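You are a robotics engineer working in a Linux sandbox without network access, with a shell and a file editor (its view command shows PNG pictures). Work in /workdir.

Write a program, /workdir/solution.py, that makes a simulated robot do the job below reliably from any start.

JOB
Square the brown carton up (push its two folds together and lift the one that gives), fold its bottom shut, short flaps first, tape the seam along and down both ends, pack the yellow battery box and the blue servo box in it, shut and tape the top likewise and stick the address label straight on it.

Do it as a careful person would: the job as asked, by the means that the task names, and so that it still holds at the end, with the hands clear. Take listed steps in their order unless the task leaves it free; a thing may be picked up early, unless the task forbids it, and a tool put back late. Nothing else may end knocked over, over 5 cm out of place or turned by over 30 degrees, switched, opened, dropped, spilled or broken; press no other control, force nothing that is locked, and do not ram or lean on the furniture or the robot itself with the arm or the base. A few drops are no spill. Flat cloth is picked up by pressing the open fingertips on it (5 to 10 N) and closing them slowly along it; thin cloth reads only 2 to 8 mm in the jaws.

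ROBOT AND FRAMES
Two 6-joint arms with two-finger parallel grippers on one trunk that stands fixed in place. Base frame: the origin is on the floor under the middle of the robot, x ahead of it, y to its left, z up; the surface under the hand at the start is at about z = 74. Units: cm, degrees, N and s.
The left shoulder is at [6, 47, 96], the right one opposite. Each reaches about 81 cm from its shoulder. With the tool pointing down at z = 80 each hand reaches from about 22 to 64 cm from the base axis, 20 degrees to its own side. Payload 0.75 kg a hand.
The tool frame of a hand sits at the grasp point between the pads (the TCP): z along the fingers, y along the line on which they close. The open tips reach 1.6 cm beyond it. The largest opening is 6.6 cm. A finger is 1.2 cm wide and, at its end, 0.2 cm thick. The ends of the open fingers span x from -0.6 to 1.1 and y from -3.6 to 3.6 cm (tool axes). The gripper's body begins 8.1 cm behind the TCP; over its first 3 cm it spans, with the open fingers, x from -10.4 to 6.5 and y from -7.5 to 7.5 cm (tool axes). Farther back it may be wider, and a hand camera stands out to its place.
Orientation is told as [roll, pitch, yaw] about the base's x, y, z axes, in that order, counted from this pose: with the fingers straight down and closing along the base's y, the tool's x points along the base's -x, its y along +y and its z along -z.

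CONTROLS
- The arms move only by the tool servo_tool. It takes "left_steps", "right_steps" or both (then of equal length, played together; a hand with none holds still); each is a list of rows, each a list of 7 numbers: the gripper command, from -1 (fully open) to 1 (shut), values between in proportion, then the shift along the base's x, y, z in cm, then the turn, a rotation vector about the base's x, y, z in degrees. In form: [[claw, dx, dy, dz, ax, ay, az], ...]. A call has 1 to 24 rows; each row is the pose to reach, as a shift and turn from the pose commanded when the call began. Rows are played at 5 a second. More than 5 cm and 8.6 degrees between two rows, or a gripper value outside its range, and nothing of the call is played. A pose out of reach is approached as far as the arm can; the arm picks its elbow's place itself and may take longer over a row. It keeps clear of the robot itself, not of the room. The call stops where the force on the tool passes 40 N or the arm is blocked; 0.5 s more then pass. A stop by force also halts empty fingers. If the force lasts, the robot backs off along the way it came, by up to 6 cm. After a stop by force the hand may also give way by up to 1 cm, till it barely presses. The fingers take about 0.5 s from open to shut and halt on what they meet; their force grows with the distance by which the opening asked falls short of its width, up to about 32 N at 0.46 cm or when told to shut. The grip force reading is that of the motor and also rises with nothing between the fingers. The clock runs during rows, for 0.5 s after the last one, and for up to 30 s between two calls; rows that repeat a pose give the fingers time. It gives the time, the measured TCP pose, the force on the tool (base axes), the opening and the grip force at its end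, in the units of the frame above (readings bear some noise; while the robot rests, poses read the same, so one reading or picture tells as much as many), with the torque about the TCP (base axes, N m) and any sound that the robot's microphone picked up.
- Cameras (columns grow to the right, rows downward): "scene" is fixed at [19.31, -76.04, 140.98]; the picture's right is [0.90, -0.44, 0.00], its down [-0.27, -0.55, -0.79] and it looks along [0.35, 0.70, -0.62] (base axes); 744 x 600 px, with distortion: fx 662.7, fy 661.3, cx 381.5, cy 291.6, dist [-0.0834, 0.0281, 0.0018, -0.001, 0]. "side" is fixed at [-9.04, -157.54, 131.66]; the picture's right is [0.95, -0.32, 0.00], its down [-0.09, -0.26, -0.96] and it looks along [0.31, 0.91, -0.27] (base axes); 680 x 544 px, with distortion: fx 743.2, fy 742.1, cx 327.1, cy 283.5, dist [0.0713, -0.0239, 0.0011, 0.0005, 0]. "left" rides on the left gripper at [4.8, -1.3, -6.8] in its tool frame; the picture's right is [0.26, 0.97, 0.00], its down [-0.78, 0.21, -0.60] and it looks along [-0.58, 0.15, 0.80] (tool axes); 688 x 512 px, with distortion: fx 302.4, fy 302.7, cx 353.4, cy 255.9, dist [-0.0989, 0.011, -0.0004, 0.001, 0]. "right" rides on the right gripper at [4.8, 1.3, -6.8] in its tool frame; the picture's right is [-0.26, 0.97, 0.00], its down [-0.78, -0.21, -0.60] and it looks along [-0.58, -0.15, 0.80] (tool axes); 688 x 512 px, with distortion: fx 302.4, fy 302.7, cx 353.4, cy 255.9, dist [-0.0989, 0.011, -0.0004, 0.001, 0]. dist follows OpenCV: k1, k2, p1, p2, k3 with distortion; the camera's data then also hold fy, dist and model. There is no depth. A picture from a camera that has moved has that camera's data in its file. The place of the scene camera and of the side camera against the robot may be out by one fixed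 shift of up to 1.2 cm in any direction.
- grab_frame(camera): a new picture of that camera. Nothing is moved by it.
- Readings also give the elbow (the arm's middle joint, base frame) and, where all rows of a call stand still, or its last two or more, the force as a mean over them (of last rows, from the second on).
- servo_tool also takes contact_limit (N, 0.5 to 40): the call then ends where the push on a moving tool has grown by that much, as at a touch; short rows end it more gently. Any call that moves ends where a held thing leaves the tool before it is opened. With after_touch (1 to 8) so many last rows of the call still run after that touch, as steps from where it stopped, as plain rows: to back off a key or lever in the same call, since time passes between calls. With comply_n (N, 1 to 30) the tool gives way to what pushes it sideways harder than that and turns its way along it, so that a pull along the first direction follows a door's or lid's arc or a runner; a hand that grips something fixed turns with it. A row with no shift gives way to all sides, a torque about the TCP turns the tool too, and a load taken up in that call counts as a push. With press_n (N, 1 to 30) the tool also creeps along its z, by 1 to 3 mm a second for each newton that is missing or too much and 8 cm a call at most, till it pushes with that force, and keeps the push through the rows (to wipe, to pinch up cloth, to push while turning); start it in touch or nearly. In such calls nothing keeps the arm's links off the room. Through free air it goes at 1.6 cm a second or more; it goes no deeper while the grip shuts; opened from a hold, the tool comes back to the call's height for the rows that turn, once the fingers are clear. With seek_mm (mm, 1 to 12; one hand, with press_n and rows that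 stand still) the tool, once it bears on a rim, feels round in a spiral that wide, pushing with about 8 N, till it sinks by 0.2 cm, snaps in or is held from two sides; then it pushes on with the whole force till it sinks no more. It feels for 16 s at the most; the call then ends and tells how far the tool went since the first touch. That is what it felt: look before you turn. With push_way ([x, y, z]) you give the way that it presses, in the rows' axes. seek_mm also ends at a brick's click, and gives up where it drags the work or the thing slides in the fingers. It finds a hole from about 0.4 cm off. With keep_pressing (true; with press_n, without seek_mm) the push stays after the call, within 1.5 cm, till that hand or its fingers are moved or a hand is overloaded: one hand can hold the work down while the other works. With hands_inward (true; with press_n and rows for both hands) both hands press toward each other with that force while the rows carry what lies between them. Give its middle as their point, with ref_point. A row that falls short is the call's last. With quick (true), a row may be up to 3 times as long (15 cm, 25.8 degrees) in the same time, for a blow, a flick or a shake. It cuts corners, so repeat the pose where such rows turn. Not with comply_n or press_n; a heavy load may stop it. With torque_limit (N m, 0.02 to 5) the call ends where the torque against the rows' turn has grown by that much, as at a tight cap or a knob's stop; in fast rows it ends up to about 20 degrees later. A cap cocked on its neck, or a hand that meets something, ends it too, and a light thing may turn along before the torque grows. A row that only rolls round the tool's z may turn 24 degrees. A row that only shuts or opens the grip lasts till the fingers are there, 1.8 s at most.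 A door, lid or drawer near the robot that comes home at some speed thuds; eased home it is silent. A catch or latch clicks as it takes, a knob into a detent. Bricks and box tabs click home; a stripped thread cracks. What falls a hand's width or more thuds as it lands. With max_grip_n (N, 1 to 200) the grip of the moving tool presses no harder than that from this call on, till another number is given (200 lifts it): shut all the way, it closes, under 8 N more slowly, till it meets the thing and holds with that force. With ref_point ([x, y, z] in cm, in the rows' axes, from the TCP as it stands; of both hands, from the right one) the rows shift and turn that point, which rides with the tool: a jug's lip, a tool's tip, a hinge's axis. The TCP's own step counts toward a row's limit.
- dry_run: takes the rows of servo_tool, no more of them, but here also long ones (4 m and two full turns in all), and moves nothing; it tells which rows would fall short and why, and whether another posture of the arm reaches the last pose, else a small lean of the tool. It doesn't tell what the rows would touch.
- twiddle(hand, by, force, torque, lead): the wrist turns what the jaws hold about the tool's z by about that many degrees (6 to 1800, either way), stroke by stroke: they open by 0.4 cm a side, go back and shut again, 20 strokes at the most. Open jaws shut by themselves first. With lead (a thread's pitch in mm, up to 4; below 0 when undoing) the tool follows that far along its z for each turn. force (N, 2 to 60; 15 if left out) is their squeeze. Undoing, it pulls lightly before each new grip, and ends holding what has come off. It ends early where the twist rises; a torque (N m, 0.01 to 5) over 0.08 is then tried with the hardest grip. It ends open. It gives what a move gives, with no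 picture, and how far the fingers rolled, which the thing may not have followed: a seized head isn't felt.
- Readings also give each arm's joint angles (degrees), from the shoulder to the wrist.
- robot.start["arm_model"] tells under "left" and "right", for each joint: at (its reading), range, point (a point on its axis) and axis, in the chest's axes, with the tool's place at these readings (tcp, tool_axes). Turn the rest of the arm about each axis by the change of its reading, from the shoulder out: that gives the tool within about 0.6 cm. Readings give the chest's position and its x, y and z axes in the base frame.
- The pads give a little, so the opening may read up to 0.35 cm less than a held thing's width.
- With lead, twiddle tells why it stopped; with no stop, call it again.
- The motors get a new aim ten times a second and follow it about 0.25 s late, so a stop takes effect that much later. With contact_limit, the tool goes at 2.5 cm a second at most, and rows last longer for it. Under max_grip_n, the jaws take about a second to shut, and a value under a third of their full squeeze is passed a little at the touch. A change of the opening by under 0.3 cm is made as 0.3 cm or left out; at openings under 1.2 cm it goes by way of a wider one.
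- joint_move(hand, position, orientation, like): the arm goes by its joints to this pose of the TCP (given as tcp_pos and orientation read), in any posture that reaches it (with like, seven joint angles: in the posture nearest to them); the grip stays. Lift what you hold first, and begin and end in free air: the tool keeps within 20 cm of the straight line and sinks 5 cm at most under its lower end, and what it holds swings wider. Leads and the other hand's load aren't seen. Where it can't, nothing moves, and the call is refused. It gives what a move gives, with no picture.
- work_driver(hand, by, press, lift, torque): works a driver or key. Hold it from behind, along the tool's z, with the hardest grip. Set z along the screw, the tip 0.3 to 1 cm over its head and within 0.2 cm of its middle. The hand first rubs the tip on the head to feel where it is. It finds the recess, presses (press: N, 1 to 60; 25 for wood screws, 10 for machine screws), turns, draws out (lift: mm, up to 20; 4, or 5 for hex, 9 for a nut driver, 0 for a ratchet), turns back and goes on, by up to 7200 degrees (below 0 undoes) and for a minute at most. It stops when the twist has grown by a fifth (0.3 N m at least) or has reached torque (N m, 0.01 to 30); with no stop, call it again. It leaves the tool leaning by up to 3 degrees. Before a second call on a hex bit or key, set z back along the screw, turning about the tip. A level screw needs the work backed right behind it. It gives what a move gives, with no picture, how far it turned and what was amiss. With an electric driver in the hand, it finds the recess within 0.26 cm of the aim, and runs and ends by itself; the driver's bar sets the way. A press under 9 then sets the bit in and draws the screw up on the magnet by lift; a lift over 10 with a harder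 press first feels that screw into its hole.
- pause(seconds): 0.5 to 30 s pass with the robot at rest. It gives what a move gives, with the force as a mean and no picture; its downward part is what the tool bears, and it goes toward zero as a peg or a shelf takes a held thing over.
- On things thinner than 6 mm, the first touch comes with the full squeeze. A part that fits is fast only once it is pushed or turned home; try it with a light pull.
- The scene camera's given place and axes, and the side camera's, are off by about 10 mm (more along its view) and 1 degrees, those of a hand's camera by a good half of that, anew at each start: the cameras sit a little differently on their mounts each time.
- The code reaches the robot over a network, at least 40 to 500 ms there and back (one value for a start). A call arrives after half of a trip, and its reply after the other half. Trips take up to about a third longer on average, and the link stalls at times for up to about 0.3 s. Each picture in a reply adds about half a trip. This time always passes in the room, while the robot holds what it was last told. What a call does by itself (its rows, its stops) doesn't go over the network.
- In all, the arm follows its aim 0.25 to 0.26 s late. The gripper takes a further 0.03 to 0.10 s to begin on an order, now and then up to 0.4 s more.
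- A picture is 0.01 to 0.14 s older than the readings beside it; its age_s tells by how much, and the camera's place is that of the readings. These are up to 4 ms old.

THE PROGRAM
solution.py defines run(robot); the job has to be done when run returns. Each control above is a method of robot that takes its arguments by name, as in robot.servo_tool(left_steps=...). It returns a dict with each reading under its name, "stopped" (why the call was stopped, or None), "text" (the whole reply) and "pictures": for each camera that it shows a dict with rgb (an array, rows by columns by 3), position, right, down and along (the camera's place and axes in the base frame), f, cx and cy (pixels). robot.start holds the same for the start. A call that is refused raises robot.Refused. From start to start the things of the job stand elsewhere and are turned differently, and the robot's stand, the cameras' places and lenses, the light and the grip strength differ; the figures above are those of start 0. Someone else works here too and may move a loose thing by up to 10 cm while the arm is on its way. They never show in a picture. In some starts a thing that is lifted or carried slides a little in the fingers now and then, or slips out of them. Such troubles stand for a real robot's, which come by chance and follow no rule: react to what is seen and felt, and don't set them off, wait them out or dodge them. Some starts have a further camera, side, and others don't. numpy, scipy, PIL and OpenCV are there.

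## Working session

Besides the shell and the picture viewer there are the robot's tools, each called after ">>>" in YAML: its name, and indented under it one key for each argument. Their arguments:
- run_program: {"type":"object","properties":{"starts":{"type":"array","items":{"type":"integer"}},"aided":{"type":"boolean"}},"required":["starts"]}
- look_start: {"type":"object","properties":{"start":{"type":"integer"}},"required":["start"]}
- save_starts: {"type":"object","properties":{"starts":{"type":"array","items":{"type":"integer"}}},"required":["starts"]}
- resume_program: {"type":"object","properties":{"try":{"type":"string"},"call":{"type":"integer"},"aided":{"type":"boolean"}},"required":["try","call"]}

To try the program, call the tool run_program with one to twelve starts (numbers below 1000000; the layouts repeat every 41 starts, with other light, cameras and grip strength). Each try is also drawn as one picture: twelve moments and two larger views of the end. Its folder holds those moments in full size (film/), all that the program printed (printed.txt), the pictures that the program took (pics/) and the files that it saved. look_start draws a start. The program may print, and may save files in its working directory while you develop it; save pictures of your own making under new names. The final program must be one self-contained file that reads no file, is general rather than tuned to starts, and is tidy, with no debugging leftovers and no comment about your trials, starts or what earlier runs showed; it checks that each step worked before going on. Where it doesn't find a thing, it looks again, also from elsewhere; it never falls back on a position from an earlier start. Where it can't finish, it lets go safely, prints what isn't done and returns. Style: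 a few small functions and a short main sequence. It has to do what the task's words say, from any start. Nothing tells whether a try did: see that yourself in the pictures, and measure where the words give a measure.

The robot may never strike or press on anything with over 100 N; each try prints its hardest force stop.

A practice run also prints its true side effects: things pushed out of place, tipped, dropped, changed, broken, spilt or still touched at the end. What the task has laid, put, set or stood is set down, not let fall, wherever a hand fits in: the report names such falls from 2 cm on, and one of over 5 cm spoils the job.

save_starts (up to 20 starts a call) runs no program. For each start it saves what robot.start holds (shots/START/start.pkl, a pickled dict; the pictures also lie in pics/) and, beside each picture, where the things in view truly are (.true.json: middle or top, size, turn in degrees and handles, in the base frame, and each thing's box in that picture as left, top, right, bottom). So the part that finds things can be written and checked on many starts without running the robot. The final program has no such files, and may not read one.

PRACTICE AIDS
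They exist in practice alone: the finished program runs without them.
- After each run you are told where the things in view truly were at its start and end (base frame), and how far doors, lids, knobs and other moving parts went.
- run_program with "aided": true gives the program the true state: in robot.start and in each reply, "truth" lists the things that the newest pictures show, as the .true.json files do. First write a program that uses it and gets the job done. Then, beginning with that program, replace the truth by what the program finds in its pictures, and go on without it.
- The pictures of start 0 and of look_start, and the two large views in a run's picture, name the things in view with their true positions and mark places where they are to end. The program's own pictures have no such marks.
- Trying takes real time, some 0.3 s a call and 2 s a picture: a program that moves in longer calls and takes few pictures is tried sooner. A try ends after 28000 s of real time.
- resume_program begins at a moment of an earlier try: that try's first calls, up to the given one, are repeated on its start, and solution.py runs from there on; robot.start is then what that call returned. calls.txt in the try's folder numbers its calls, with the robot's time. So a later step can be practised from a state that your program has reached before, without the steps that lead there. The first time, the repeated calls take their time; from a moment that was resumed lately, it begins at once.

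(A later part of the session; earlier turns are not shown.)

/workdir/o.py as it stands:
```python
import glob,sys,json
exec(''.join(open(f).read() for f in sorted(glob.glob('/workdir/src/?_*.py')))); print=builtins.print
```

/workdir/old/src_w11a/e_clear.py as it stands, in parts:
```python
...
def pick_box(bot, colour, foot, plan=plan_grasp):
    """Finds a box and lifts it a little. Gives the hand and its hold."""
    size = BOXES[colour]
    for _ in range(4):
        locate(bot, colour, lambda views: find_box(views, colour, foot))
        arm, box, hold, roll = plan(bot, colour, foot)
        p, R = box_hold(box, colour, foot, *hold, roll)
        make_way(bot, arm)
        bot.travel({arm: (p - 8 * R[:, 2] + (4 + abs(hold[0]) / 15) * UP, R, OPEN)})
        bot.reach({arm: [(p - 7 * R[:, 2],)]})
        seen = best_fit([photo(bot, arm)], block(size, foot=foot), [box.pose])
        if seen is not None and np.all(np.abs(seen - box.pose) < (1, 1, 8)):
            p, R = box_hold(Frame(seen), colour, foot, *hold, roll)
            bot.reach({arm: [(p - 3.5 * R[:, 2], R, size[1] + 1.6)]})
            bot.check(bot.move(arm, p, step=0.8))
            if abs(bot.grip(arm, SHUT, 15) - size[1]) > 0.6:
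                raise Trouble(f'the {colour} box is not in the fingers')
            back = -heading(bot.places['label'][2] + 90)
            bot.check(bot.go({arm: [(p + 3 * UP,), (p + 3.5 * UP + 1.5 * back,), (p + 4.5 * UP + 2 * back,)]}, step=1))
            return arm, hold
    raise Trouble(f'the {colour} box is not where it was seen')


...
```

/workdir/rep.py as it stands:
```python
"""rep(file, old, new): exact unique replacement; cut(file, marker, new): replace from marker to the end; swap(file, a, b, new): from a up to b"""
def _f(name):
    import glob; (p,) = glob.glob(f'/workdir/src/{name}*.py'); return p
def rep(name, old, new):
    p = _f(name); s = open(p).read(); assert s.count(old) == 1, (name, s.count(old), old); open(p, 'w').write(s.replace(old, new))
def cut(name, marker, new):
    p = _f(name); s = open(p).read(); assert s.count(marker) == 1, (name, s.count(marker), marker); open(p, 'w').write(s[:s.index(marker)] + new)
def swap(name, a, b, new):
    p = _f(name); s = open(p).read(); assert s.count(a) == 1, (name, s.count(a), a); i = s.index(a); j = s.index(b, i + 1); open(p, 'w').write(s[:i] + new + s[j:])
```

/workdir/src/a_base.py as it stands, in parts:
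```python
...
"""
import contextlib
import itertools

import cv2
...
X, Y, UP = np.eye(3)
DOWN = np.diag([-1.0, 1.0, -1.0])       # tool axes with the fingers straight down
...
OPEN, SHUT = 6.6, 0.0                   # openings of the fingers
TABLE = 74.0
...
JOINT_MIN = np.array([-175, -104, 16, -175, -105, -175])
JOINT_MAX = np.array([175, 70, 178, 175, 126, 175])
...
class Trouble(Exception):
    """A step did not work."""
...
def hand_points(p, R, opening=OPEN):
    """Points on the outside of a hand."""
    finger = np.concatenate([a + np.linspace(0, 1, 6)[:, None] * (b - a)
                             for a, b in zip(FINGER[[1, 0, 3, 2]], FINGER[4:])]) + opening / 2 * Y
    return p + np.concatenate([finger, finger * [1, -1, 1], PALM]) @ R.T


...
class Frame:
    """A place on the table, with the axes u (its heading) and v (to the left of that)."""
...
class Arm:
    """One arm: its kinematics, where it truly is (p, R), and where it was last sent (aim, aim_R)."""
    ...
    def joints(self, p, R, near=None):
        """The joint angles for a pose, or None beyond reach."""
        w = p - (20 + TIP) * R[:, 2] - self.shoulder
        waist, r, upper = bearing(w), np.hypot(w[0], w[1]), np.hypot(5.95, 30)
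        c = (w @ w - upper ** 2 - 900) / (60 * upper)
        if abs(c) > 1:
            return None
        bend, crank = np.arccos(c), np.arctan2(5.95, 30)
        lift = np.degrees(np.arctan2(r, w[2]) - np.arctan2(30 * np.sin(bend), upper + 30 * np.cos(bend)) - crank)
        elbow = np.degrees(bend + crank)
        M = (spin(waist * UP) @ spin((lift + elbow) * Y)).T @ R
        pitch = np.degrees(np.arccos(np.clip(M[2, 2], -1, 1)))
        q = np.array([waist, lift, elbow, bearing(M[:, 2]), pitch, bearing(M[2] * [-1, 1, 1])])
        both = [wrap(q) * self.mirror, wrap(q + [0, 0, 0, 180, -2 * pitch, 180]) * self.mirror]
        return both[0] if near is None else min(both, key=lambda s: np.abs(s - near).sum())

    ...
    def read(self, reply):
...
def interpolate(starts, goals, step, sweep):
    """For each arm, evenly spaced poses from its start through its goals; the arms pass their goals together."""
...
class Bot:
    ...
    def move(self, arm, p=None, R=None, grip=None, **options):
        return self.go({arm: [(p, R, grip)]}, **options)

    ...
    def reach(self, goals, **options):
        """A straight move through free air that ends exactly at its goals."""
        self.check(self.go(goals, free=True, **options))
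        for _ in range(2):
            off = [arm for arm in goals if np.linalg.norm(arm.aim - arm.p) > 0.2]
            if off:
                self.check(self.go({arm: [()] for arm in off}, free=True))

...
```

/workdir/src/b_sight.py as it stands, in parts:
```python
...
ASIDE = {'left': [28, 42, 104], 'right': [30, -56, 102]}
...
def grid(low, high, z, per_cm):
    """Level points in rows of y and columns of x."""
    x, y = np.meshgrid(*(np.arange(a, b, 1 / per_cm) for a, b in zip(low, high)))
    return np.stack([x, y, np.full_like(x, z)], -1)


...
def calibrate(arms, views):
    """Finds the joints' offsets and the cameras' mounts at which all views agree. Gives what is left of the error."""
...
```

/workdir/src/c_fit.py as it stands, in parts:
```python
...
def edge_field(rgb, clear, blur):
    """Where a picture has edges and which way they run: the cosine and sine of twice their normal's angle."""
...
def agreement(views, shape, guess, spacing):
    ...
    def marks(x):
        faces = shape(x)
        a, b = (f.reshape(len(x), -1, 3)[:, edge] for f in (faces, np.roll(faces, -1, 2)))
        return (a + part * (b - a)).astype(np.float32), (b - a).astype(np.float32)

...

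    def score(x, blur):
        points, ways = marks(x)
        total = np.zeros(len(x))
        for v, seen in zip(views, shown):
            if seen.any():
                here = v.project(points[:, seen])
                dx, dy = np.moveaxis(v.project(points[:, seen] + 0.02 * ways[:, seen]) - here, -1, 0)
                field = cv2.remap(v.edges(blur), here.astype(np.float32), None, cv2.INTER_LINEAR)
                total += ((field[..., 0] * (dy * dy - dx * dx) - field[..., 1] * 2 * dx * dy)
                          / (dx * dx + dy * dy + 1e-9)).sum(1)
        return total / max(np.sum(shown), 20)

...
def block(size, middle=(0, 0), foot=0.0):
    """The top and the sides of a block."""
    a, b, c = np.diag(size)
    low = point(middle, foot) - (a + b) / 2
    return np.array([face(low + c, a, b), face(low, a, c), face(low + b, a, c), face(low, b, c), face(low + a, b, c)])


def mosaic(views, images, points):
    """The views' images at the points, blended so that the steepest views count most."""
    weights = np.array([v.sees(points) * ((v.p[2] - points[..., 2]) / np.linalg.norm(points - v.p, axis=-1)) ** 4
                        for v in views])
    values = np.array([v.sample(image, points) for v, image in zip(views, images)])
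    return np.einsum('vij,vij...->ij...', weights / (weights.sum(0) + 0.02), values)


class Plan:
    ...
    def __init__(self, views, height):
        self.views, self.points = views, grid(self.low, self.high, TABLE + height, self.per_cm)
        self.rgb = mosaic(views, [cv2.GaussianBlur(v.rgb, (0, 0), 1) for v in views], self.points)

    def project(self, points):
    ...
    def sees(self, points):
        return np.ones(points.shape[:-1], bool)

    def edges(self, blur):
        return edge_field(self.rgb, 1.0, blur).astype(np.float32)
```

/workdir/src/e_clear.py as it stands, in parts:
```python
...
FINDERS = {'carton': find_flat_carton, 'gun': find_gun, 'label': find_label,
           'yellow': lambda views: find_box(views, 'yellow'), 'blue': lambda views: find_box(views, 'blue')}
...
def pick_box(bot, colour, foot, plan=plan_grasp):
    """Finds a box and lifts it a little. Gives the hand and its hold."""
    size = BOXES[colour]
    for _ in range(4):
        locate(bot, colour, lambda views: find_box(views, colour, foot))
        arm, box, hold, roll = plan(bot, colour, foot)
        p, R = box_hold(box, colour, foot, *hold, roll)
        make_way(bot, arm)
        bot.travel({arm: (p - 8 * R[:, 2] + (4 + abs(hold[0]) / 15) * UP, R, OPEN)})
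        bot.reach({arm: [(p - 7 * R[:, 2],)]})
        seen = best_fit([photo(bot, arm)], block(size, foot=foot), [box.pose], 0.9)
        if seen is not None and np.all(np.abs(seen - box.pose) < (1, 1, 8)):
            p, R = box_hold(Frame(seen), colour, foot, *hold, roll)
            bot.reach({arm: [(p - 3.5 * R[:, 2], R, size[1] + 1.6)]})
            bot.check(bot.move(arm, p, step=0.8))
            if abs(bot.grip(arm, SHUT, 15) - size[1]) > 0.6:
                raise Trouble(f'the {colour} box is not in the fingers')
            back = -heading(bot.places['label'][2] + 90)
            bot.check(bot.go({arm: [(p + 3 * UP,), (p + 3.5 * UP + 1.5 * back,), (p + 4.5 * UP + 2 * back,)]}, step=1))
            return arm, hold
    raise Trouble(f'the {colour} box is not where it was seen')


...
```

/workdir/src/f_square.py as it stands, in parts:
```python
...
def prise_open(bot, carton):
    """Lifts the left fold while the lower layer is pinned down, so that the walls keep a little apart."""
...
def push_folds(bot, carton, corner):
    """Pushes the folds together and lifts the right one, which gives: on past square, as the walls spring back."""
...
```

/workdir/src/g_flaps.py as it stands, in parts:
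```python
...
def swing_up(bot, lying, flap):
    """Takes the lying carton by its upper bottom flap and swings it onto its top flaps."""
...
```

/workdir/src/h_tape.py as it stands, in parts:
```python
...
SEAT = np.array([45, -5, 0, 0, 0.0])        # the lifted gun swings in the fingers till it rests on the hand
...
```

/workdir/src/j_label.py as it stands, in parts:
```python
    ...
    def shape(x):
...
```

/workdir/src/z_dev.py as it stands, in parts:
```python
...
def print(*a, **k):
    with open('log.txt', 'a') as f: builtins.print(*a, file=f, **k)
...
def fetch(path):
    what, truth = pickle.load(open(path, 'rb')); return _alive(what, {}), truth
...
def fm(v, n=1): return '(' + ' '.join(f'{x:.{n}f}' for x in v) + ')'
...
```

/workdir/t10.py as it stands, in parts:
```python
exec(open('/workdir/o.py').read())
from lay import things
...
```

```bash
cd /workdir && python3 s.py 114; for s in 5 23; do echo == $s; ls runs/114_start$s; cat runs/114_start$s/log.txt | cut -c1-200; tail -5 runs/114_start$s/calls.txt | cut -c1-200; tail -20 runs/114_start$s/printed.txt | cut -c1-300; done
```

```text
### 114_start1 GAVE UP
  s3 a move was cut short (out of reach) <- prise_open reach check [349]
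  s3 a move was cut short (out of reach) <- look travel check [364]
  s3 a move was cut short (out of reach) <- look travel check [369]
   drags 2 prises 1 pushes 0 creases 0 snaps 0   confirm 0.66  tape
### 114_start14 GAVE UP
  s2 the blue box is not where it was seen <- park_boxes park_box pick_box [146]
  s2 the blue box is not where it was seen <- park_boxes park_box pick_box [223]
  s2 the blue box is not where it was seen <- park_boxes park_box pick_box [297]
   drags 0 prises 0 pushes 0 creases 0 snaps 0     tape
### 114_start16 GAVE UP
  s3 a move was cut short (out of reach) <- prise_open rise check [248]
  s6 the tape does not take hold <- shut_and_tape run_tape [500]
  s6 a pose is out of reach <- take_long_flap come_down travel [521]
  s6 a pose is out of reach <- take_long_flap come_down travel [533]
   drags 2 prises 1 pushes 1 creases 2 snaps 1 standing 0.77 seat 1.08 confirm 0.74  tape
### 114_start21 GAVE UP
  s3 a move was cut short (out of reach) <- prise_open rise check [262]
  s3 a move was cut short (out of reach) <- look travel check [276]
  s6 the tape does not take hold <- shut_and_tape run_tape [520]
  s6 a pose is out of reach <- take_long_flap come_down travel [541]
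  s6 a pose is out of reach <- take_long_flap come_down travel [553]
   drags 1 prises 1 pushes 1 creases 2 snaps 1 standing 0.81 seat 0.99 confirm 0.62  tape
### 114_start22 GAVE UP
  s2 a move was cut short (stopped in row 1 (right hand): the force on the tool passed its limit at 62 N (the readi <- let_go grip check [115]
  s3 a move was cut short (out of reach) <- prise_open reach check [258]
  s3 a move was cut short (out of reach) <- prise_open reach check [333]
  s3 a move was cut short (out of reach) <- prise_open rise check [432]
   drags 3 prises 1 pushes 0 creases 0 snaps 0   confirm 0.63  tape
### 114_start23  [-0.39 -0.03  0.12  1.45 -0.29 -0.58  0
   drags 0 prises 0 pushes 0 creases 0 snaps 0     tape
### 114_start24 END
   drags 1 prises 1 pushes 1 creases 4 snaps 2 standing 0.82 seat 1.11 confirm 0.66 hang 0.99 tape 19 20 22 22 stuck [-0.57 -0.06] -0.8 1.76
### 114_start25 GAVE UP
  s3 a move was cut short (out of reach) <- prise_open reach check [194]
  s3 a move was cut short (out of reach) <- look travel check [209]
  s3 a move was cut short (out of reach) <- prise_open reach check [279]
   drags 2 prises 0 pushes 0 creases 0 snaps 0   confirm 0.71  tape
### 114_start30 GAVE UP
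  s6 the tape does not run along the seam and down both ends <- shut_and_tape [588]
  s6 the tape does not run along the seam and down both ends <- shut_and_tape [720]
  s6 the tape does not run along the seam and down both ends <- shut_and_tape [850]
   drags 1 prises 1 pushes 1 creases 2 snaps 3 standing 0.75 seat 0.96 confirm 0.67  tape 11 19 11 19 11 19
### 114_start34 END
  s2 a move was cut short (out of reach) <- pick_box travel check [90]
  s2 a move was cut short (out of reach) <- pick_box travel check [102]
   drags 1 prises 1 pushes 1 creases 4 snaps 2 standing 0.83 seat 0.93 confirm 0.66 hang 1.02 tape 20 19 22 22 stuck [-0.28  0.27] -0.4 1.76
### 114_start5  [-0.51  0.16 -0.21 -0.12 -0.58  1.36  0
   drags 0 prises 0 pushes 0 creases 0 snaps 0     tape
### 114_start8 GAVE UP
  s6 the tape does not take hold <- shut_and_tape run_tape [474]
  s6 a pose is out of reach <- take_long_flap come_down travel [495]
  s6 a pose is out of reach <- take_long_flap come_down travel [507]
   drags 1 prises 1 pushes 1 creases 2 snaps 1 standing 0.74 seat 1.00 confirm 0.64  tape
== 5
00_survey.pk
calls.txt
film
film.png
log.txt
pics
printed.txt
solution.py
== 0 finding the things (t=0)
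CAL 5403 1518 [ 383  520  952 1032 1097  971 1185  667  673  862  685  782  375  622] 0.045 [-0.02  1.14] 
 [[-0.74 -0.09 -0.15  3.35 -2.02  2.87  0.01 -0.03  0.14 -0.14 -0.12 -0.04]
 [-0.51  0.16 -0.21 -0.12 -0.58  1.36  0.15 -0.25  1.2  -0.49  0.21  0.18]]
60 155.1 s pause
61 155.2 s grab_frame
62 156.1 s servo_tool
63 161.5 s servo_tool
64 164.9 s servo_tool
== 23
00_survey.pk
calls.txt
film
film.png
log.txt
pics
printed.txt
solution.py
== 0 finding the things (t=0)
CAL 4870 1408 [ 503  435 1002  879 1136 1034 1067  356  510  647  912  526  363  370] 0.046 [0.] 
 [[ 0.71  0.18 -0.01 -2.6  -0.13 -0.9   0.27  0.19  0.31  0.06 -0.61  0.01]
 [-0.39 -0.03  0.12  1.45 -0.29 -0.58  0.93  0.26 -0.76 -0.22 -0.26 -0.06]]
60 163.8 s pause
61 164.0 s grab_frame
62 165.1 s servo_tool
63 170.6 s servo_tool
64 174.2 s servo_tool
```

```bash
cd /workdir && cat > t.py <<'E'
exec(open('o.py').read())
import resource, time
def rss(): return resource.getrusage(resource.RUSAGE_SELF).ru_maxrss//1024
views,T=fetch('runs/114_start5/00_survey.pk'); print('loaded',rss())
t=time.process_time()
arms=[views[0].arm,views[-1].arm]
calibrate(arms,views); print('cal',rss(),time.process_time()-t); t=time.process_time()
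for n,f in FINDERS.items():
    print(n,f(views),rss(),time.process_time()-t); t=time.process_time()
E
python3 t.py
```

```text
loaded 109
CAL 5403 1518 [ 383  520  952 1032 1097  971 1185  667  673  862  685  782  375  622] 0.045 [-0.02  1.14] 
 [[-0.74 -0.09 -0.15  3.35 -2.02  2.87  0.01 -0.03  0.14 -0.14 -0.12 -0.04]
 [-0.51  0.16 -0.21 -0.12 -0.58  1.36  0.15 -0.25  1.2  -0.49  0.21  0.18]]
cal 291 11.051801038
   carton [ 43.55 -22.25 -83.63] [ 43.72 -22.23 -83.59] 0.8861975694852036
carton [ 43.72 -22.23 -83.59] 967 3.3165603149999985
   fits [ 48.45 -52.12  -3.04] 0.85 [0.85 0.34 0.85 0.35]
gun [ 48.45 -52.12  -3.04] 967 2.224388533000001
   fits [ 55.55  -1.22 -88.7 ] 1.14 [1.14 1.14]
label [ 55.55  -1.22 -88.7 ] 967 1.664366404999999
   fits [ 45.83   3.63 126.73] 1.29 [1.29 0.61 1.29 1.29]
yellow [ 45.83   3.63 126.73] 967 1.8950473489999986
   fits [ 34.92  -6.14 164.77] 1.28 [1.28 1.28]
blue [ 34.92  -6.14 164.77] 967 1.0906778420000016
```

```bash
cd /workdir && python3 - <<'E'
exec(open('/workdir/rep.py').read())
rep('c_', """    def score(x, blur):
        points, ways = marks(x)
""", """    def score(x, blur):
        if len(x) > 1000:
            return np.concatenate([score(x[i:i + 1000], blur) for i in range(0, len(x), 1000)])
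        points, ways = marks(x)
""")
rep('c_', """        self.views, self.points = views, grid(self.low, self.high, TABLE + height, self.per_cm)
        self.rgb = mosaic(views, [cv2.GaussianBlur(v.rgb, (0, 0), 1) for v in views], self.points)
""", """        points = grid(self.low, self.high, TABLE + height, self.per_cm)
        rgb = mosaic(views, [cv2.GaussianBlur(v.rgb, (0, 0), 1) for v in views], points)
        self.edges = functools.cache(lambda blur: edge_field(rgb, 1.0, blur).astype(np.float32))
""")
rep('c_', """        return np.ones(points.shape[:-1], bool)

    def edges(self, blur):
        return edge_field(self.rgb, 1.0, blur).astype(np.float32)
""", """        return np.ones(points.shape[:-1], bool)
""")
rep('a_', "import contextlib\n", "import contextlib\nimport functools\n")
E
python3 t.py; echo; grep -n -v CKPT runs/114_start14/log.txt | cut -c1-200 | head -50
```

```text
loaded 110
CAL 5403 1518 [ 383  520  952 1032 1097  971 1185  667  673  862  685  782  375  622] 0.045 [-0.02  1.14] 
 [[-0.74 -0.09 -0.15  3.35 -2.02  2.87  0.01 -0.03  0.14 -0.14 -0.12 -0.04]
 [-0.51  0.16 -0.21 -0.12 -0.58  1.36  0.15 -0.25  1.2  -0.49  0.21  0.18]]
cal 296 11.353587949
   carton [ 43.55 -22.25 -83.63] [ 43.72 -22.23 -83.59] 0.8861975694852036
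carton [ 43.72 -22.23 -83.59] 313 2.687682518000001
   fits [ 48.45 -52.12  -3.04] 0.85 [0.85 0.34 0.85 0.35]
gun [ 48.45 -52.12  -3.04] 331 2.1896709329999986
   fits [ 55.55  -1.22 -88.7 ] 1.14 [1.14 1.14]
label [ 55.55  -1.22 -88.7 ] 336 1.602741506000001
   fits [ 45.83   3.63 126.73] 1.29 [1.29 0.61 1.29 1.29]
yellow [ 45.83   3.63 126.73] 336 1.8672972429999994
   fits [ 34.92  -6.14 164.77] 1.28 [1.28 1.28]
blue [ 34.92  -6.14 164.77] 336 1.1090180770000018

1:== 0 finding the things (t=0)
2:CAL 4264 788 [373 419 500 643 591 351 593 679 769 786 757 812 495 760] 0.065 [0.08 1.28] 
3: [[ 0.49  0.42  0.08  0.2  -3.08 -2.26  0.66 -0.02 -0.77 -0.06  0.23  0.06]
4: [-0.75  0.11 -0.37 -0.15  1.1   2.62 -0.46 -0.25  1.52  0.11  0.01 -0.14]]
5:   carton [  45.2    -7.01 -118.55] [  45.26   -7.07 -118.59] 0.837425559288985
6:   fits [ 45.48 -38.62   5.97] 0.88 [0.88 0.16 0.88 0.18]
7:   fits [ 60.84  16.51 -91.38] 0.84 [0.84 0.84]
8:   fits [ 48.18  15.96 168.53] 1.12 [1.12 0.67 1.12 1.12]
9:   fits [33.62  8.55 12.58] 1.25 [1.25 1.25]
10:gauge [ 0.52 -0.31 -0.23] ['carton', 'gun', 'label', 'yellow', 'blue'] [ 0.03  0.09 -0.02 -0.26  0.04  0.05  0.01  0.04 -0.07  0.02]
12:== 1 moving the tape gun aside (t=218)
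13:   fits [ 45.37 -38.97   4.43] 1.10 [1.1 1.1]
14:   seen gun [ 45.37 -38.97   4.43] err [-0.1  -0.09] -0.3 z 76.9
15:   fits [ 45.29 -38.97   4.99] 1.00 [1. 1.]
16:   fits [ 44.73 -57.48   1.56] 1.11 [1.11 0.77 1.11 1.11]
17:   seen gun [ 44.73 -57.48   1.56] err [-0.36 -0.1 ] -0.2 z 76.9
19:== 2 moving the boxes aside (t=267)
20:   fits [33.58  8.6  12.47] 1.49 [1.49 1.49]
21:   seen blue [33.58  8.6  12.47] err [0.03 0.04] -0.3 z 75.4
22:   grasp [(np.float64(1.5), 'right', (-15, 0.0), 0), (np.float64(1.9), 'right', (15, 0.0), 0)]
23:   fits [33.51  8.77 12.24] 0.85 [0.85 0.85]
24:   fits [33.58  8.61 12.53] 1.50 [1.5 1.5]
25:   seen blue [33.58  8.61 12.53] err [0.03 0.05] -0.2 z 75.4
26:   grasp [(np.float64(1.5), 'right', (-15, 0.0), 0), (np.float64(1.9), 'right', (15, 0.0), 0)]
27:   fits [33.48  8.76 12.56] 0.85 [0.85 0.85]
28:   fits [33.57  8.61 13.02] 1.51 [1.51 1.51]
29:   seen blue [33.57  8.61 13.02] err [0.02 0.05] 0.2 z 75.4
30:   grasp [(np.float64(1.5), 'right', (-15, 0.0), 0), (np.float64(1.9), 'right', (15, 0.0), 0)]
31:   fits [33.48  8.76 12.33] 0.83 [0.82 0.83]
32:   fits [33.58  8.62 12.63] 1.50 [1.5 1.5]
33:   seen blue [33.58  8.62 12.63] err [0.03 0.06] -0.1 z 75.4
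34:   grasp [(np.float64(1.5), 'right', (-15, 0.0), 0), (np.float64(1.9), 'right', (15, 0.0), 0)]
35:   fits [33.52  8.73 12.39] 0.86 [0.86 0.86]
36:the blue box is not where it was seen
37:FAILED at ['996 park_boxes', '984 park_box', '948 pick_box']
38:[146]  R(-7.0 -19.1 8.0) lag(-0.0 -0.0 0.0) F(-3 -1 3) lw=2 C(45.3 -7.0 74.2) -118 t0
39:   fits [33.58  8.61 12.85] 1.50 [1.5 1.5]
40:   seen blue [33.58  8.61 12.85] err [0.02 0.04] 0.1 z 75.4
41:   grasp [(np.float64(1.5), 'right', (-15, 0.0), 0), (np.float64(1.9), 'right', (15, 0.0), 0)]
42:   fits [33.48  8.75 12.53] 0.84 [0.84 0.83]
43:   fits [33.57  8.6  12.53] 1.50 [1.5 1.5]
44:   seen blue [33.57  8.6  12.53] err [0.01 0.03] -0.2 z 75.4
45:   grasp [(np.float64(1.5), 'right', (-15, 0.0), 0), (np.float64(1.9), 'right', (15, 0.0), 0)]
46:   fits [33.49  8.76 12.48] 0.83 [0.83 0.83]
47:   fits [33.58  8.6  13.01] 1.50 [1.5 1.5]
48:   seen blue [33.58  8.6  13.01] err [0.03 0.04] 0.2 z 75.4
49:   grasp [(np.float64(1.5), 'right', (-15, 0.0), 0), (np.float64(1.9), 'right', (15, 0.0), 0)]
50:   fits [33.5   8.75 12.49] 0.84 [0.84 0.84]
51:   fits [33.62  8.61 12.71] 1.50 [1.5 1.5]
52:   seen blue [33.62  8.61 12.71] err [0.07 0.04] -0.1 z 75.4
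```

```bash
cd /workdir && python3 - <<'E'
exec(open('/workdir/rep.py').read())
rep('e_', "block(size, foot=foot), [box.pose], 0.9)", "block(size, foot=foot), [box.pose])")
E
for s in 1 16 21 22 25; do echo "== $s"; grep -E '!\[|FAILED' runs/114_start$s/log.txt | grep -v heard | cut -c1-260 | head -6; grep -E "seen .* C\(" runs/114_start$s/log.txt | sed 's/.*C(/C(/' | head -4 | tr '\n' ' '; echo; done
```

```text
== 1
    ![349]  right hand out of reach, approached as far as the arm can: row 5 (row 5: joint 4 at its end (1 is at the shoulder); short by 0.7 cm and 1.0 degrees)
FAILED at ['1186 square_up', '1120 prise_open', '308 reach', '295 check']
    ![364]  right hand out of reach, approached as far as the arm can: row 20 (row 20: joint 4 at its end (1 is at the shoulder); short by 0.6 cm and 4.0 degrees)
FAILED at ['1180 square_up', '1027 see_lying', '519 look', '303 travel', '295 check']
    ![369]  right hand out of reach, approached as far as the arm can: row 2 (row 2: joint 4, 6 at its end (1 is at the shoulder); short by 0.4 cm and 5.0 degrees)
FAILED at ['1180 square_up', '1027 see_lying', '519 look', '303 travel', '295 check']
C(44.5 2.9 74.2) -98 t0 C(39.1 -7.5 74.2) -62 t0 C(40.5 -8.9 74.2) -55 t0 C(38.4 -8.2 74.2) -55 t0 
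== 16
    ![248]  right hand out of reach, approached as far as the arm can: row 6 (row 6: joint 6 at its end (1 is at the shoulder); short by 1.2 cm and 1.0 degrees)
FAILED at ['1186 square_up', '1129 prise_open', '536 rise', '295 check']
    ![257]  right hand out of reach, approached as far as the arm can: row 1 (row 1: joint 6 at its end (1 is at the shoulder); short by 1.2 cm and 0.0 degrees)
    ![258]  right hand out of reach, approached as far as the arm can: row 1 (row 1: joint 6 at its end (1 is at the shoulder); short by 2.8 cm and 1.0 degrees)
    ![380] stopped in row 1 (right hand): the held thing left the tool; the commanded pose is now the stopped in row 1 (right hand): the held thing left the tool; the commanded pose is now the measured one
FAILED at ['1602 shut_and_tape', '1562 run_tape']
C(50.1 -17.3 74.2) -100 t0 C(50.1 -17.3 74.2) -100 t0 C(50.1 -17.3 74.2) -100 t0 C(38.4 -18.2 74.2) -57 t0 
== 21
    ![262]  right hand out of reach, approached as far as the arm can: row 6 (row 6: the arm can't take that pose from this posture; short by 1.2 cm and 0.0 degrees)
FAILED at ['1186 square_up', '1129 prise_open', '536 rise', '295 check']
    ![272]  right hand out of reach, approached as far as the arm can: row 1 (row 1: joint 4 at its end (1 is at the shoulder); short by 2.0 cm and 3.0 degrees)
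    ![276]  right hand out of reach, approached as far as the arm can: row 12 (row 12: joint 4 at its end (1 is at the shoulder); short by 0.3 cm and 2.0 degrees)
FAILED at ['1180 square_up', '1027 see_lying', '519 look', '303 travel', '295 check']
    ![387] stopped in row 2 (left hand): the held thing left the tool; the commanded pose is now the  stopped in row 2 (left hand): the held thing left the tool; the commanded pose is now the measured one
C(41.7 -5.7 74.2) -52 t0 C(39.3 -7.4 74.2) -59 t0 C(40.4 -8.3 74.2) -55 t0 C(40.2 -7.8 74.2) -54 t0 
== 22
    ![115] stopped in row 1 (right hand): the force on the tool passed its limit at 62 N (the reading
FAILED at ['996 park_boxes', '987 park_box', '961 put_box', '860 let_go', '346 grip', '295 check']
    ![258]  right hand out of reach, approached as far as the arm can: row 1 (row 1: joint 4 at its end (1 is at the shoulder); short by 0.5 cm and 1.0 degrees)
FAILED at ['1186 square_up', '1120 prise_open', '312 reach', '295 check']
    ![333]  right hand out of reach, approached as far as the arm can: row 1 (row 1: joint 4 at its end (1 is at the shoulder); short by 0.5 cm and 1.0 degrees)
FAILED at ['1186 square_up', '1120 prise_open', '312 reach', '295 check']
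C(30.6 -10.3 74.2) -81 t0 C(38.8 -8.4 74.2) -61 t0 C(39.2 -7.4 74.2) -61 t0 C(38.6 -8.1 74.2) -61 t0 
== 25
    ![194]  right hand out of reach, approached as far as the arm can: row 4 (row 4: joint 4 at its end (1 is at the shoulder); short by 0.6 cm and 1.0 degrees)
FAILED at ['1186 square_up', '1120 prise_open', '308 reach', '295 check']
    ![204]  right hand out of reach, approached as far as the arm can: row 7 (row 7: joint 4 at its end (1 is at the shoulder); short by 2.4 cm and 0.0 degrees)
    ![209]  right hand out of reach, approached as far as the arm can: row 16 (row 16: joint 4 at its end (1 is at the shoulder); short by 0.4 cm and 4.0 degrees)
FAILED at ['1180 square_up', '1027 see_lying', '519 look', '303 travel', '295 check']
    ![279]  right hand out of reach, approached as far as the arm can: row 4 (row 4: joint 4 at its end (1 is at the shoulder); short by 0.8 cm and 0.0 degrees)
C(33.9 -13.0 74.2) -53 t0 C(37.7 -11.4 74.2) -59 t0 C(38.0 -9.4 74.2) -59 t0 C(37.8 -11.2 74.2) -59 t0 
```

```bash
cd /workdir && for s in 16 21 8 24 34; do echo "== $s"; awk '/== 6/{f=1} f' runs/114_start$s/log.txt | grep -E 'aim\(|seat|heard|standing' | head -12 | cut -c1-200; done
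```

```text
== 16
   standing [ 35.92 -12.14 -53.32  87.37   1.72 100.14 -15.52  94.11] 0.96
   standing [ 36.48 -13.46 -19.45  87.06   1.52  99.35 -17.93  92.57] 0.94
   standing [ 36.43 -13.73 -19.1   87.57  90.29  99.35  90.08  92.57] 0.83
   seat [48.66 -0.57  0.15  0.09  0.1 ] 1.08
[484]  aim(8.6 0.0 -4.5) hand(10.5 -0.5 -4.3) true(11.8 -0.1 -4.1) rot(1 -0 5) F(12 7 -3) w 2.26 q(23 44 -53) C(-0.0 -0.1) 0 89 1 91 2
[486]  aim(8.0 -0.0 -4.5) hand(10.0 -0.5 -4.3) true(11.8 -0.2 -4.1) rot(1 -0 6) F(12 6 -3) w 2.29 q(23 44 -53) C(-0.0 -0.1) 0 89 0 91 2
[488]  aim(7.4 0.0 -4.5) hand(9.9 -0.6 -4.2) true(12.0 -0.3 -4.0) rot(1 -0 6) F(13 7 -3) w 2.29 q(22 43 -52) C(-0.0 -0.1) 0 89 0 91 2
[490]  aim(6.8 0.0 -4.5) hand(9.8 -0.7 -4.0) true(11.8 -0.3 -3.8) rot(1 -0 6) F(15 7 -3) w 2.29 q(21 43 -52) C(-0.1 -0.1) 1 89 -0 91 3
    ![491]  heard: rip
    ![492]  heard: snap
   standing [ 37.23  -9.89 -18.43  87.39  50.46  99.35  53.16  92.57] 1.03
   standing [ 37.24  -9.87 -18.44  87.38  54.64  99.35  53.02  92.57] 1.03
== 21
   standing [ 37.12 -11.7  -54.53  86.91   0.22 109.87 -16.81 111.58] 1.0
   standing [ 36.85 -12.08 -19.92  87.    -1.58 106.36 -12.94 107.05] 0.92
   standing [ 37.12 -12.5  -19.83  87.41  89.96 106.36  89.72 107.05] 0.81
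   seat [47.25 -3.94  0.03  0.03  0.2 ] 0.99
[502]  aim(8.6 -0.0 -4.5) hand(10.6 -0.7 -4.5) true(11.7 0.1 -4.4) rot(1 1 4) F(13 7 -4) w 2.21 q(21 39 -51) C(-0.0 0.2) 1 89 -1 91 3
[504]  aim(8.0 -0.0 -4.5) hand(10.2 -0.7 -4.5) true(11.7 0.3 -4.3) rot(4 1 5) F(13 9 -3) w 2.24 q(20 38 -50) C(-0.1 0.2) 1 89 -1 91 3
[506]  aim(7.4 -0.0 -4.5) hand(9.6 -0.7 -4.2) true(11.4 0.3 -4.0) rot(4 1 6) F(14 8 -3) w 2.3 q(19 38 -49) C(-0.3 0.4) 2 89 -1 91 3
[508]  aim(6.8 -0.0 -4.5) hand(9.3 -0.7 -4.0) true(11.4 0.2 -3.8) rot(4 0 7) F(14 9 -3) w 2.31 q(18 37 -48) C(-0.3 0.5) 3 89 -1 91 4
    ![509]  heard: rip
    ![511]  heard: snap
   standing [ 37.3   -8.77 -16.28  87.7   51.32 106.36  53.28 107.05] 1.06
   standing [ 37.33  -8.82 -16.11  87.47  53.35 106.36  53.46 107.05] 0.98
== 8
   standing [ 37.1  -11.88 -53.74  87.18   2.2  103.12 -19.54 100.02] 0.89
   standing [ 37.05 -12.15 -20.62  87.63   1.41 103.29 -16.09 100.21] 0.84
   standing [ 37.27 -12.48 -20.41  86.44  90.32 103.29  90.22 100.21] 0.74
   seat [47.31 -0.56 -0.25  0.06  0.08] 1.0
[457]  aim(8.6 -0.0 -4.5) hand(10.5 -0.3 -4.5) true(11.6 -0.1 -4.5) rot(-0 -0 4) F(14 8 -3) w 2.23 q(27 41 -57) C(-0.3 -0.0) -0 89 -2 91 3
[459]  aim(8.0 -0.0 -4.5) hand(10.0 -0.4 -4.5) true(11.8 -0.0 -4.4) rot(2 -0 6) F(11 7 -2) w 2.28 q(27 40 -56) C(-0.3 -0.0) -0 89 -2 91 2
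[461]  aim(7.4 -0.0 -4.5) hand(9.7 -0.4 -4.4) true(11.8 -0.0 -4.3) rot(2 -0 7) F(14 8 -3) w 2.33 q(26 40 -56) C(-0.3 -0.0) 1 89 -1 91 2
[463]  aim(6.8 -0.0 -4.5) hand(9.4 -0.4 -4.2) true(11.4 -0.1 -4.0) rot(1 -0 7) F(13 8 -2) w 2.33 q(26 39 -55) C(-0.5 0.1) 2 89 -1 91 3
    ![464]  heard: rip
    ![466]  heard: snap
   standing [ 36.86  -8.29 -15.06  89.1   49.69 103.29  52.89 100.21] 1.03
   standing [ 36.92  -8.3  -15.05  89.26  54.03 103.29  53.09 100.21] 1.01
== 24
   standing [ 37.06 -12.04 -54.93  87.73   1.82 100.63 -16.52 101.1 ] 0.99
   standing [ 36.75 -12.03 -20.3   87.17  -1.16 100.49 -12.1  100.12] 0.95
   standing [ 36.66 -12.21 -20.63  87.11  90.25 100.49  90.17 100.12] 0.93
   seat [46.61 -4.3   0.21 -0.03  0.05] 1.11
    ![475]  heard: rip
[476]  aim(8.6 0.0 -4.5) hand(10.7 -0.4 -4.5) true(11.6 0.4 -4.3) rot(4 1 3) F(14 9 -2) w 2.2 q(20 37 -49) C(0.1 -0.2) 0 89 -0 91 2
    ![477]  heard: rip
[478]  aim(8.3 0.0 -3.5) hand(10.2 -0.7 -3.6) true(11.8 0.0 -3.3) rot(3 1 4) F(7 2 -9) w 2.24 q(18 39 -47) C(0.1 -0.2) 0 89 -0 91 2
    ![479]  heard: rip
[480]  aim(8.3 0.0 -1.5) hand(10.2 -0.6 -1.7) true(11.7 0.1 -1.4) rot(2 1 4) F(7 1 -10) w 2.24 q(17 43 -45) C(0.1 -0.2) 0 89 -0 91 2
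[482]  aim(8.6 0.0 0.3) hand(9.9 -0.3 0.0) true(11.3 0.4 0.4) rot(5 1 4) F(0 -2 -8) w 2.24 q(17 46 -44) C(0.1 -0.1) 0 89 -0 91 2
[484]  aim(9.4 0.0 1.6) hand(9.5 0.1 1.5) true(9.7 0.8 1.6) rot(3 1 0) F(-6 -7 -9) w 2.17 q(18 49 -43) C(0.1 -0.1) 0 89 -0 91 2
== 34
   standing [ 36.92 -11.83 -52.72  87.01   2.08 109.44 -19.38 108.89] 1.04
   standing [ 37.11 -11.95 -20.26  87.63   1.12 105.67 -15.64 105.44] 0.9
   standing [ 36.96 -12.33 -20.11  87.41  90.34 105.67  89.89 105.44] 0.85
   seat [48.27 -0.39  0.    0.07  0.06] 1.0
    ![470]  heard: rip
[471]  aim(8.6 0.0 -4.5) hand(10.9 -0.6 -4.3) true(11.9 -0.2 -4.1) rot(1 0 3) F(14 9 -3) w 2.18 q(20 40 -49) C(0.0 0.1) -0 89 -0 91 4
    ![472]  heard: rip
[473]  aim(8.3 0.0 -3.5) hand(10.4 -0.7 -3.5) true(11.4 -0.2 -3.3) rot(2 0 3) F(7 1 -8) w 2.18 q(19 42 -48) C(-0.3 0.2) 1 89 -0 91 3
    ![474]  heard: rip
[475]  aim(8.3 0.0 -1.5) hand(10.3 -0.7 -1.6) true(11.4 -0.1 -1.4) rot(2 0 3) F(6 -1 -10) w 2.18 q(17 45 -46) C(-0.3 0.2) 1 89 -0 91 3
[477]  aim(8.6 0.0 0.3) hand(9.8 -0.5 0.4) true(10.8 -0.0 0.6) rot(1 0 3) F(-2 -6 -8) w 2.22 q(17 49 -43) C(-0.3 0.2) 1 89 -0 91 3
[479]  aim(9.4 0.0 1.6) hand(9.6 -0.1 1.5) true(10.1 0.3 1.6) rot(0 0 1) F(-6 -7 -9) w 2.18 q(17 52 -42) C(-0.3 0.2) 1 89 -0 91 3
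```

```bash
cd /workdir
cat > mock.py <<'E'
"""kinematic mock: perfect tracking; records joint slack, wrist pitch and joint speed per source line"""
exec(open('/workdir/o.py').read())
import inspect
def _no(*a, **k): pass
peek = tr = gt = ct = bt = lt = shot = keep = ck = versus = _no
_print = print
print = _no
class FakeRobot:
    calls = 0
    class Refused(Exception): pass
class Mock(Bot):
    def __init__(s, label=(60, 15, -90)):
        s.robot = FakeRobot(); s.places = dict(label=np.array(label, float), gun=np.array([45, -58, 0.]), yellow=np.array([48, -43, 20.]), blue=np.array([35, -43, 85.]), home=np.array([45, -40, 0.]))
        s.parking = {k: tuple(s.places[k]) for k in ('gun', 'yellow', 'blue')}
        s.corner, s.flaps, s.rim, s.taped, s.heard, s.rec = 2, np.zeros(4), None, False, '', []
        s.L, s.R = s.arms = Arm('left'), Arm('right')
        for a in s.arms: s.put(a, np.array(ASIDE[a.side], float), DOWN)
    def put(s, a, p, R):
        a.p = a.aim = p; a.R = a.aim_R = R; a.q = a.last = a.joints(p, R); a.force = np.zeros(3); a.width = OPEN; a.reading = (a.q, p, R)
    def pause(s, *a): pass
    def play(s, paths, **o):
        where = [f'{f.function}:{f.lineno}' for f in inspect.stack(0)[1:6] if f.function not in ('go', 'move', 'reach', 'travel', 'land', 'feel', 'bear', 'grip', 'come_down', 'let_go', 'rise', 'pinch')][0]
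        free = any(f.function == 'travel' for f in inspect.stack(0)[1:3])
        for a, path in paths.items():
            for p, R, g in interpolate({a: (a.aim, a.aim_R, a.grip)}, {a: path}, 0.5, 1.5)[a] if not free else path:
                q = a.joints(p, R, a.q)
                if q is None: s.rec.append((where, a.side[0], -99, 99, 0, a.q, 0)); raise Trouble('beyond reach ' + where)
                sl = np.minimum(q - JOINT_MIN, JOINT_MAX - q); w = np.linalg.norm(p - 21.6 * R[:, 2] - a.shoulder)
                H = hand_points(p, R); guard = np.maximum(H[:, 0] - 17, H[:, 2] - 83).min()
                s.rec.append((where, a.side[0], sl.min(), q[4], 0 if free else np.abs(q - a.q).max(), q, guard)); a.q = q
            a.p = a.aim = p; a.R = a.aim_R = R; a.grip = g
        s.heard = 'rip'
    def bear(s, arm, force, way=-UP, most=4): s.move(arm, arm.aim + 1.0 * way); arm.p = arm.p - 1.0 * way
    def land(s, arm, p): s.reach({arm: [(p + 1.6 * UP,), (p - 0.5 * UP,)]}); return np.zeros(3)
    def grip(s, arm, opening, force=200): arm.grip = opening; return 0.3
def confirm(bot, arm, shape, frame): return frame
def see_seat(bot): return SEAT
def report(name, cases, limit=(7, 14, 8)):
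    """cases: (tag, function of a fresh mock)"""
    worst = {}
    for tag, f in cases:
        b = Mock()
        try: f(b)
        except Trouble as t: worst.setdefault(('TROUBLE ' + str(t), ''), [(-99, tag, 0), (99, tag, 0), (0, tag, 0), (99, tag, 0), 0])[4] += 1
        for where, side, sl, q5, step, q, guard in b.rec:
            w = worst.setdefault((where, side), [(99,), (99,), (0,), (99,), 0])
            if sl < w[0][0]: w[0] = (sl, tag, q)
            if q5 < w[1][0]: w[1] = (q5, tag, q)
            if step > w[2][0]: w[2] = (step, tag, q)
            if guard < w[3][0]: w[3] = (guard, tag, q)
    _print('##', name)
    for (where, side), w in worst.items():
        if where.startswith('TROUBLE'): _print('  ', where, w[4], w[0][1]); continue
        out = [f'{n} {x[0]:.0f} @{x[1]} q{fm(x[2], 0)}' for n, x, bad in zip(('slack', 'q5', 'step', 'guard'), w, (w[0][0] < limit[0], w[1][0] < limit[1], w[2][0] > limit[2], w[3][0] < 2.5)) if bad]
        if out: _print('  ', where, side, ' | '.join(out[:2]))
def corners(mid, tol):
    return [np.array(mid, float) + np.array(k) * tol for k in itertools.product((-1, 1), repeat=3)]
E
cat > t.py <<'E'
exec(open('mock.py').read())
mids=[np.array([38,-8,-60])+s*np.array([-2.5,-10,3]) for s in (0,0.5,1)]
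poses=[p for m in mids for p in corners(m,(2,2.5,7))]
report('prise',[(fm(p,0),lambda b,p=p: prise_open(b,Frame(p))) for p in poses])
report('push',[(fm(p,0),lambda b,p=p: push_folds(b,Frame(p),8)) for p in poses])
def sw(b,p): b.corner=83; swing_up(b,Frame(p),-20)
report('swing',[(fm(p,0),lambda b,p=p: sw(b,p)) for p in poses])
E
python3 t.py
```

```text
## prise
   prise_open:1115 l slack 4 @(38 -20 -50) q(63 66 23 15 50 68)
   prise_open:1115 r slack 3 @(40 -6 -53) q(39 3 141 -172 8 83) | q5 6 @(34 -20 -64) q(25 -29 171 170 6 98)
   prise_open:1116 l slack -4 @(38 -20 -50) q(63 74 28 18 38 63)
   prise_open:1117 l slack -7 @(38 -20 -50) q(63 77 26 19 37 62)
   prise_open:1118 l slack -8 @(38 -20 -50) q(63 78 25 19 37 62)
   lift_flap:1073 r slack -4 @(34 -20 -64) q(25 30 169 179 63 90) | q5 8 @(34 -20 -64) q(25 -27 171 173 8 96)
   lift_flap:1079 r slack -4 @(34 -20 -64) q(25 26 169 179 59 90) | guard -1 @(34 -16 -64) q(44 23 164 -164 51 93)
   lift_flap:1080 r slack -4 @(34 -20 -64) q(25 24 167 179 56 90) | guard -0 @(34 -16 -64) q(44 23 164 -164 50 93)
   lift_flap:1083 r slack -4 @(34 -20 -64) q(25 22 167 179 53 90) | q5 10 @(40 -6 -53) q(38 17 129 -175 10 86)
   lift_flap:1085 r slack -4 @(34 -20 -64) q(25 17 168 179 49 90) | q5 11 @(40 -6 -53) q(38 18 130 -176 11 87)
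   prise_open:1121 r slack -5 @(40 -6 -53) q(37 21 143 -180 29 90) | step 359 @(40 -6 -53) q(37 22 143 179 29 90)
   prise_open:1122 r slack -5 @(39 -16 -66) q(25 27 153 -180 44 90) | guard -1 @(34 -16 -64) q(33 28 169 -175 61 92)
   prise_open:1123 r slack -5 @(39 -16 -66) q(25 30 153 -180 46 90) | guard 2 @(34 -16 -64) q(31 30 161 -176 54 91)
   lift_fold:1097 l slack -7 @(38 -20 -50) q(63 77 25 19 37 62) | q5 9 @(34 -16 -50) q(70 39 92 44 9 39)
   lift_fold:1098 l q5 7 @(34 -16 -50) q(70 44 91 76 7 7) | guard -1 @(34 -20 -50) q(72 49 77 24 13 60)
   lift_fold:1099 l q5 7 @(34 -16 -50) q(70 43 91 65 7 18) | guard -1 @(34 -20 -50) q(72 50 76 26 12 59)
   lift_fold:1101 l q5 8 @(34 -16 -50) q(70 44 89 62 8 21) | guard -0 @(34 -20 -50) q(72 52 74 25 13 59)
   lift_fold:1103 l q5 11 @(34 -16 -50) q(69 46 83 42 11 40) | guard 1 @(34 -20 -50) q(71 54 66 20 18 64)
   lift_fold:1105 l q5 6 @(34 -16 -50) q(71 41 95 74 6 9) | guard -1 @(34 -20 -50) q(73 48 80 28 11 57)
   prise_open:1128 r slack -5 @(39 -16 -66) q(25 29 153 -180 46 90) | guard -2 @(34 -20 -64) q(1 25 175 161 63 80)
   prise_open:1130 l q5 7 @(34 -16 -50) q(71 40 95 70 7 14) | guard -1 @(34 -20 -50) q(73 47 80 27 11 58)
   prise_open:1130 r slack -5 @(36 -6 -53) q(37 18 153 -180 35 90) | q5 1 @(36 -6 -53) q(37 -14 150 -21 1 -69)
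   TROUBLE a pose is out of reach 1 (38 -20 -64)
## push
   meet_folds:1143 l q5 5 @(34 -16 -50) q(69 22 108 61 5 -65)
   meet_folds:1144 l q5 3 @(34 -20 -50) q(71 37 95 92 3 -94) | step 8 @(34 -20 -50) q(71 37 95 92 3 -94)
   meet_folds:1145 l q5 6 @(34 -20 -50) q(70 49 87 137 6 -140) | guard -0 @(34 -20 -50) q(70 48 89 146 6 -150)
   push_folds:1168 l slack -5 @(34 -20 -50) q(75 21 113 180 2 -180) | q5 -3 @(34 -20 -50) q(76 14 115 159 -3 -158)
   push_folds:1171 r slack -2 @(40 -6 -67) q(62 72 17 -34 115 -59)
   push_folds:1173 r slack 1 @(40 -6 -67) q(62 69 22 -34 113 -58)
   push_folds:1175 l slack -1 @(34 -20 -50) q(76 8 111 176 -13 -175) | q5 -13 @(34 -20 -50) q(76 8 111 176 -13 -175)
## swing
   swing_up:1289 r q5 9 @(38 -16 -50) q(51 -38 159 -83 9 -1)
   swing_up:1290 r slack 4 @(38 -20 -50) q(30 -44 165 75 9 -171) | q5 -14 @(38 -20 -50) q(31 -33 167 -35 -14 -61)
   swing_up:1291 r slack 4 @(34 -20 -50) q(44 -19 165 -171 24 84) | q5 -25 @(38 -20 -50) q(34 -12 159 -12 -25 -82)
   swing_up:1295 r slack -5 @(38 -20 -50) q(46 40 49 -180 -90 102) | q5 -107 @(38 -20 -50) q(47 36 50 -177 -107 103)
   swing_up:1298 r slack -5 @(38 -20 -50) q(46 41 49 -180 -91 102) | q5 -110 @(38 -20 -50) q(46 46 24 -180 -110 102)
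```

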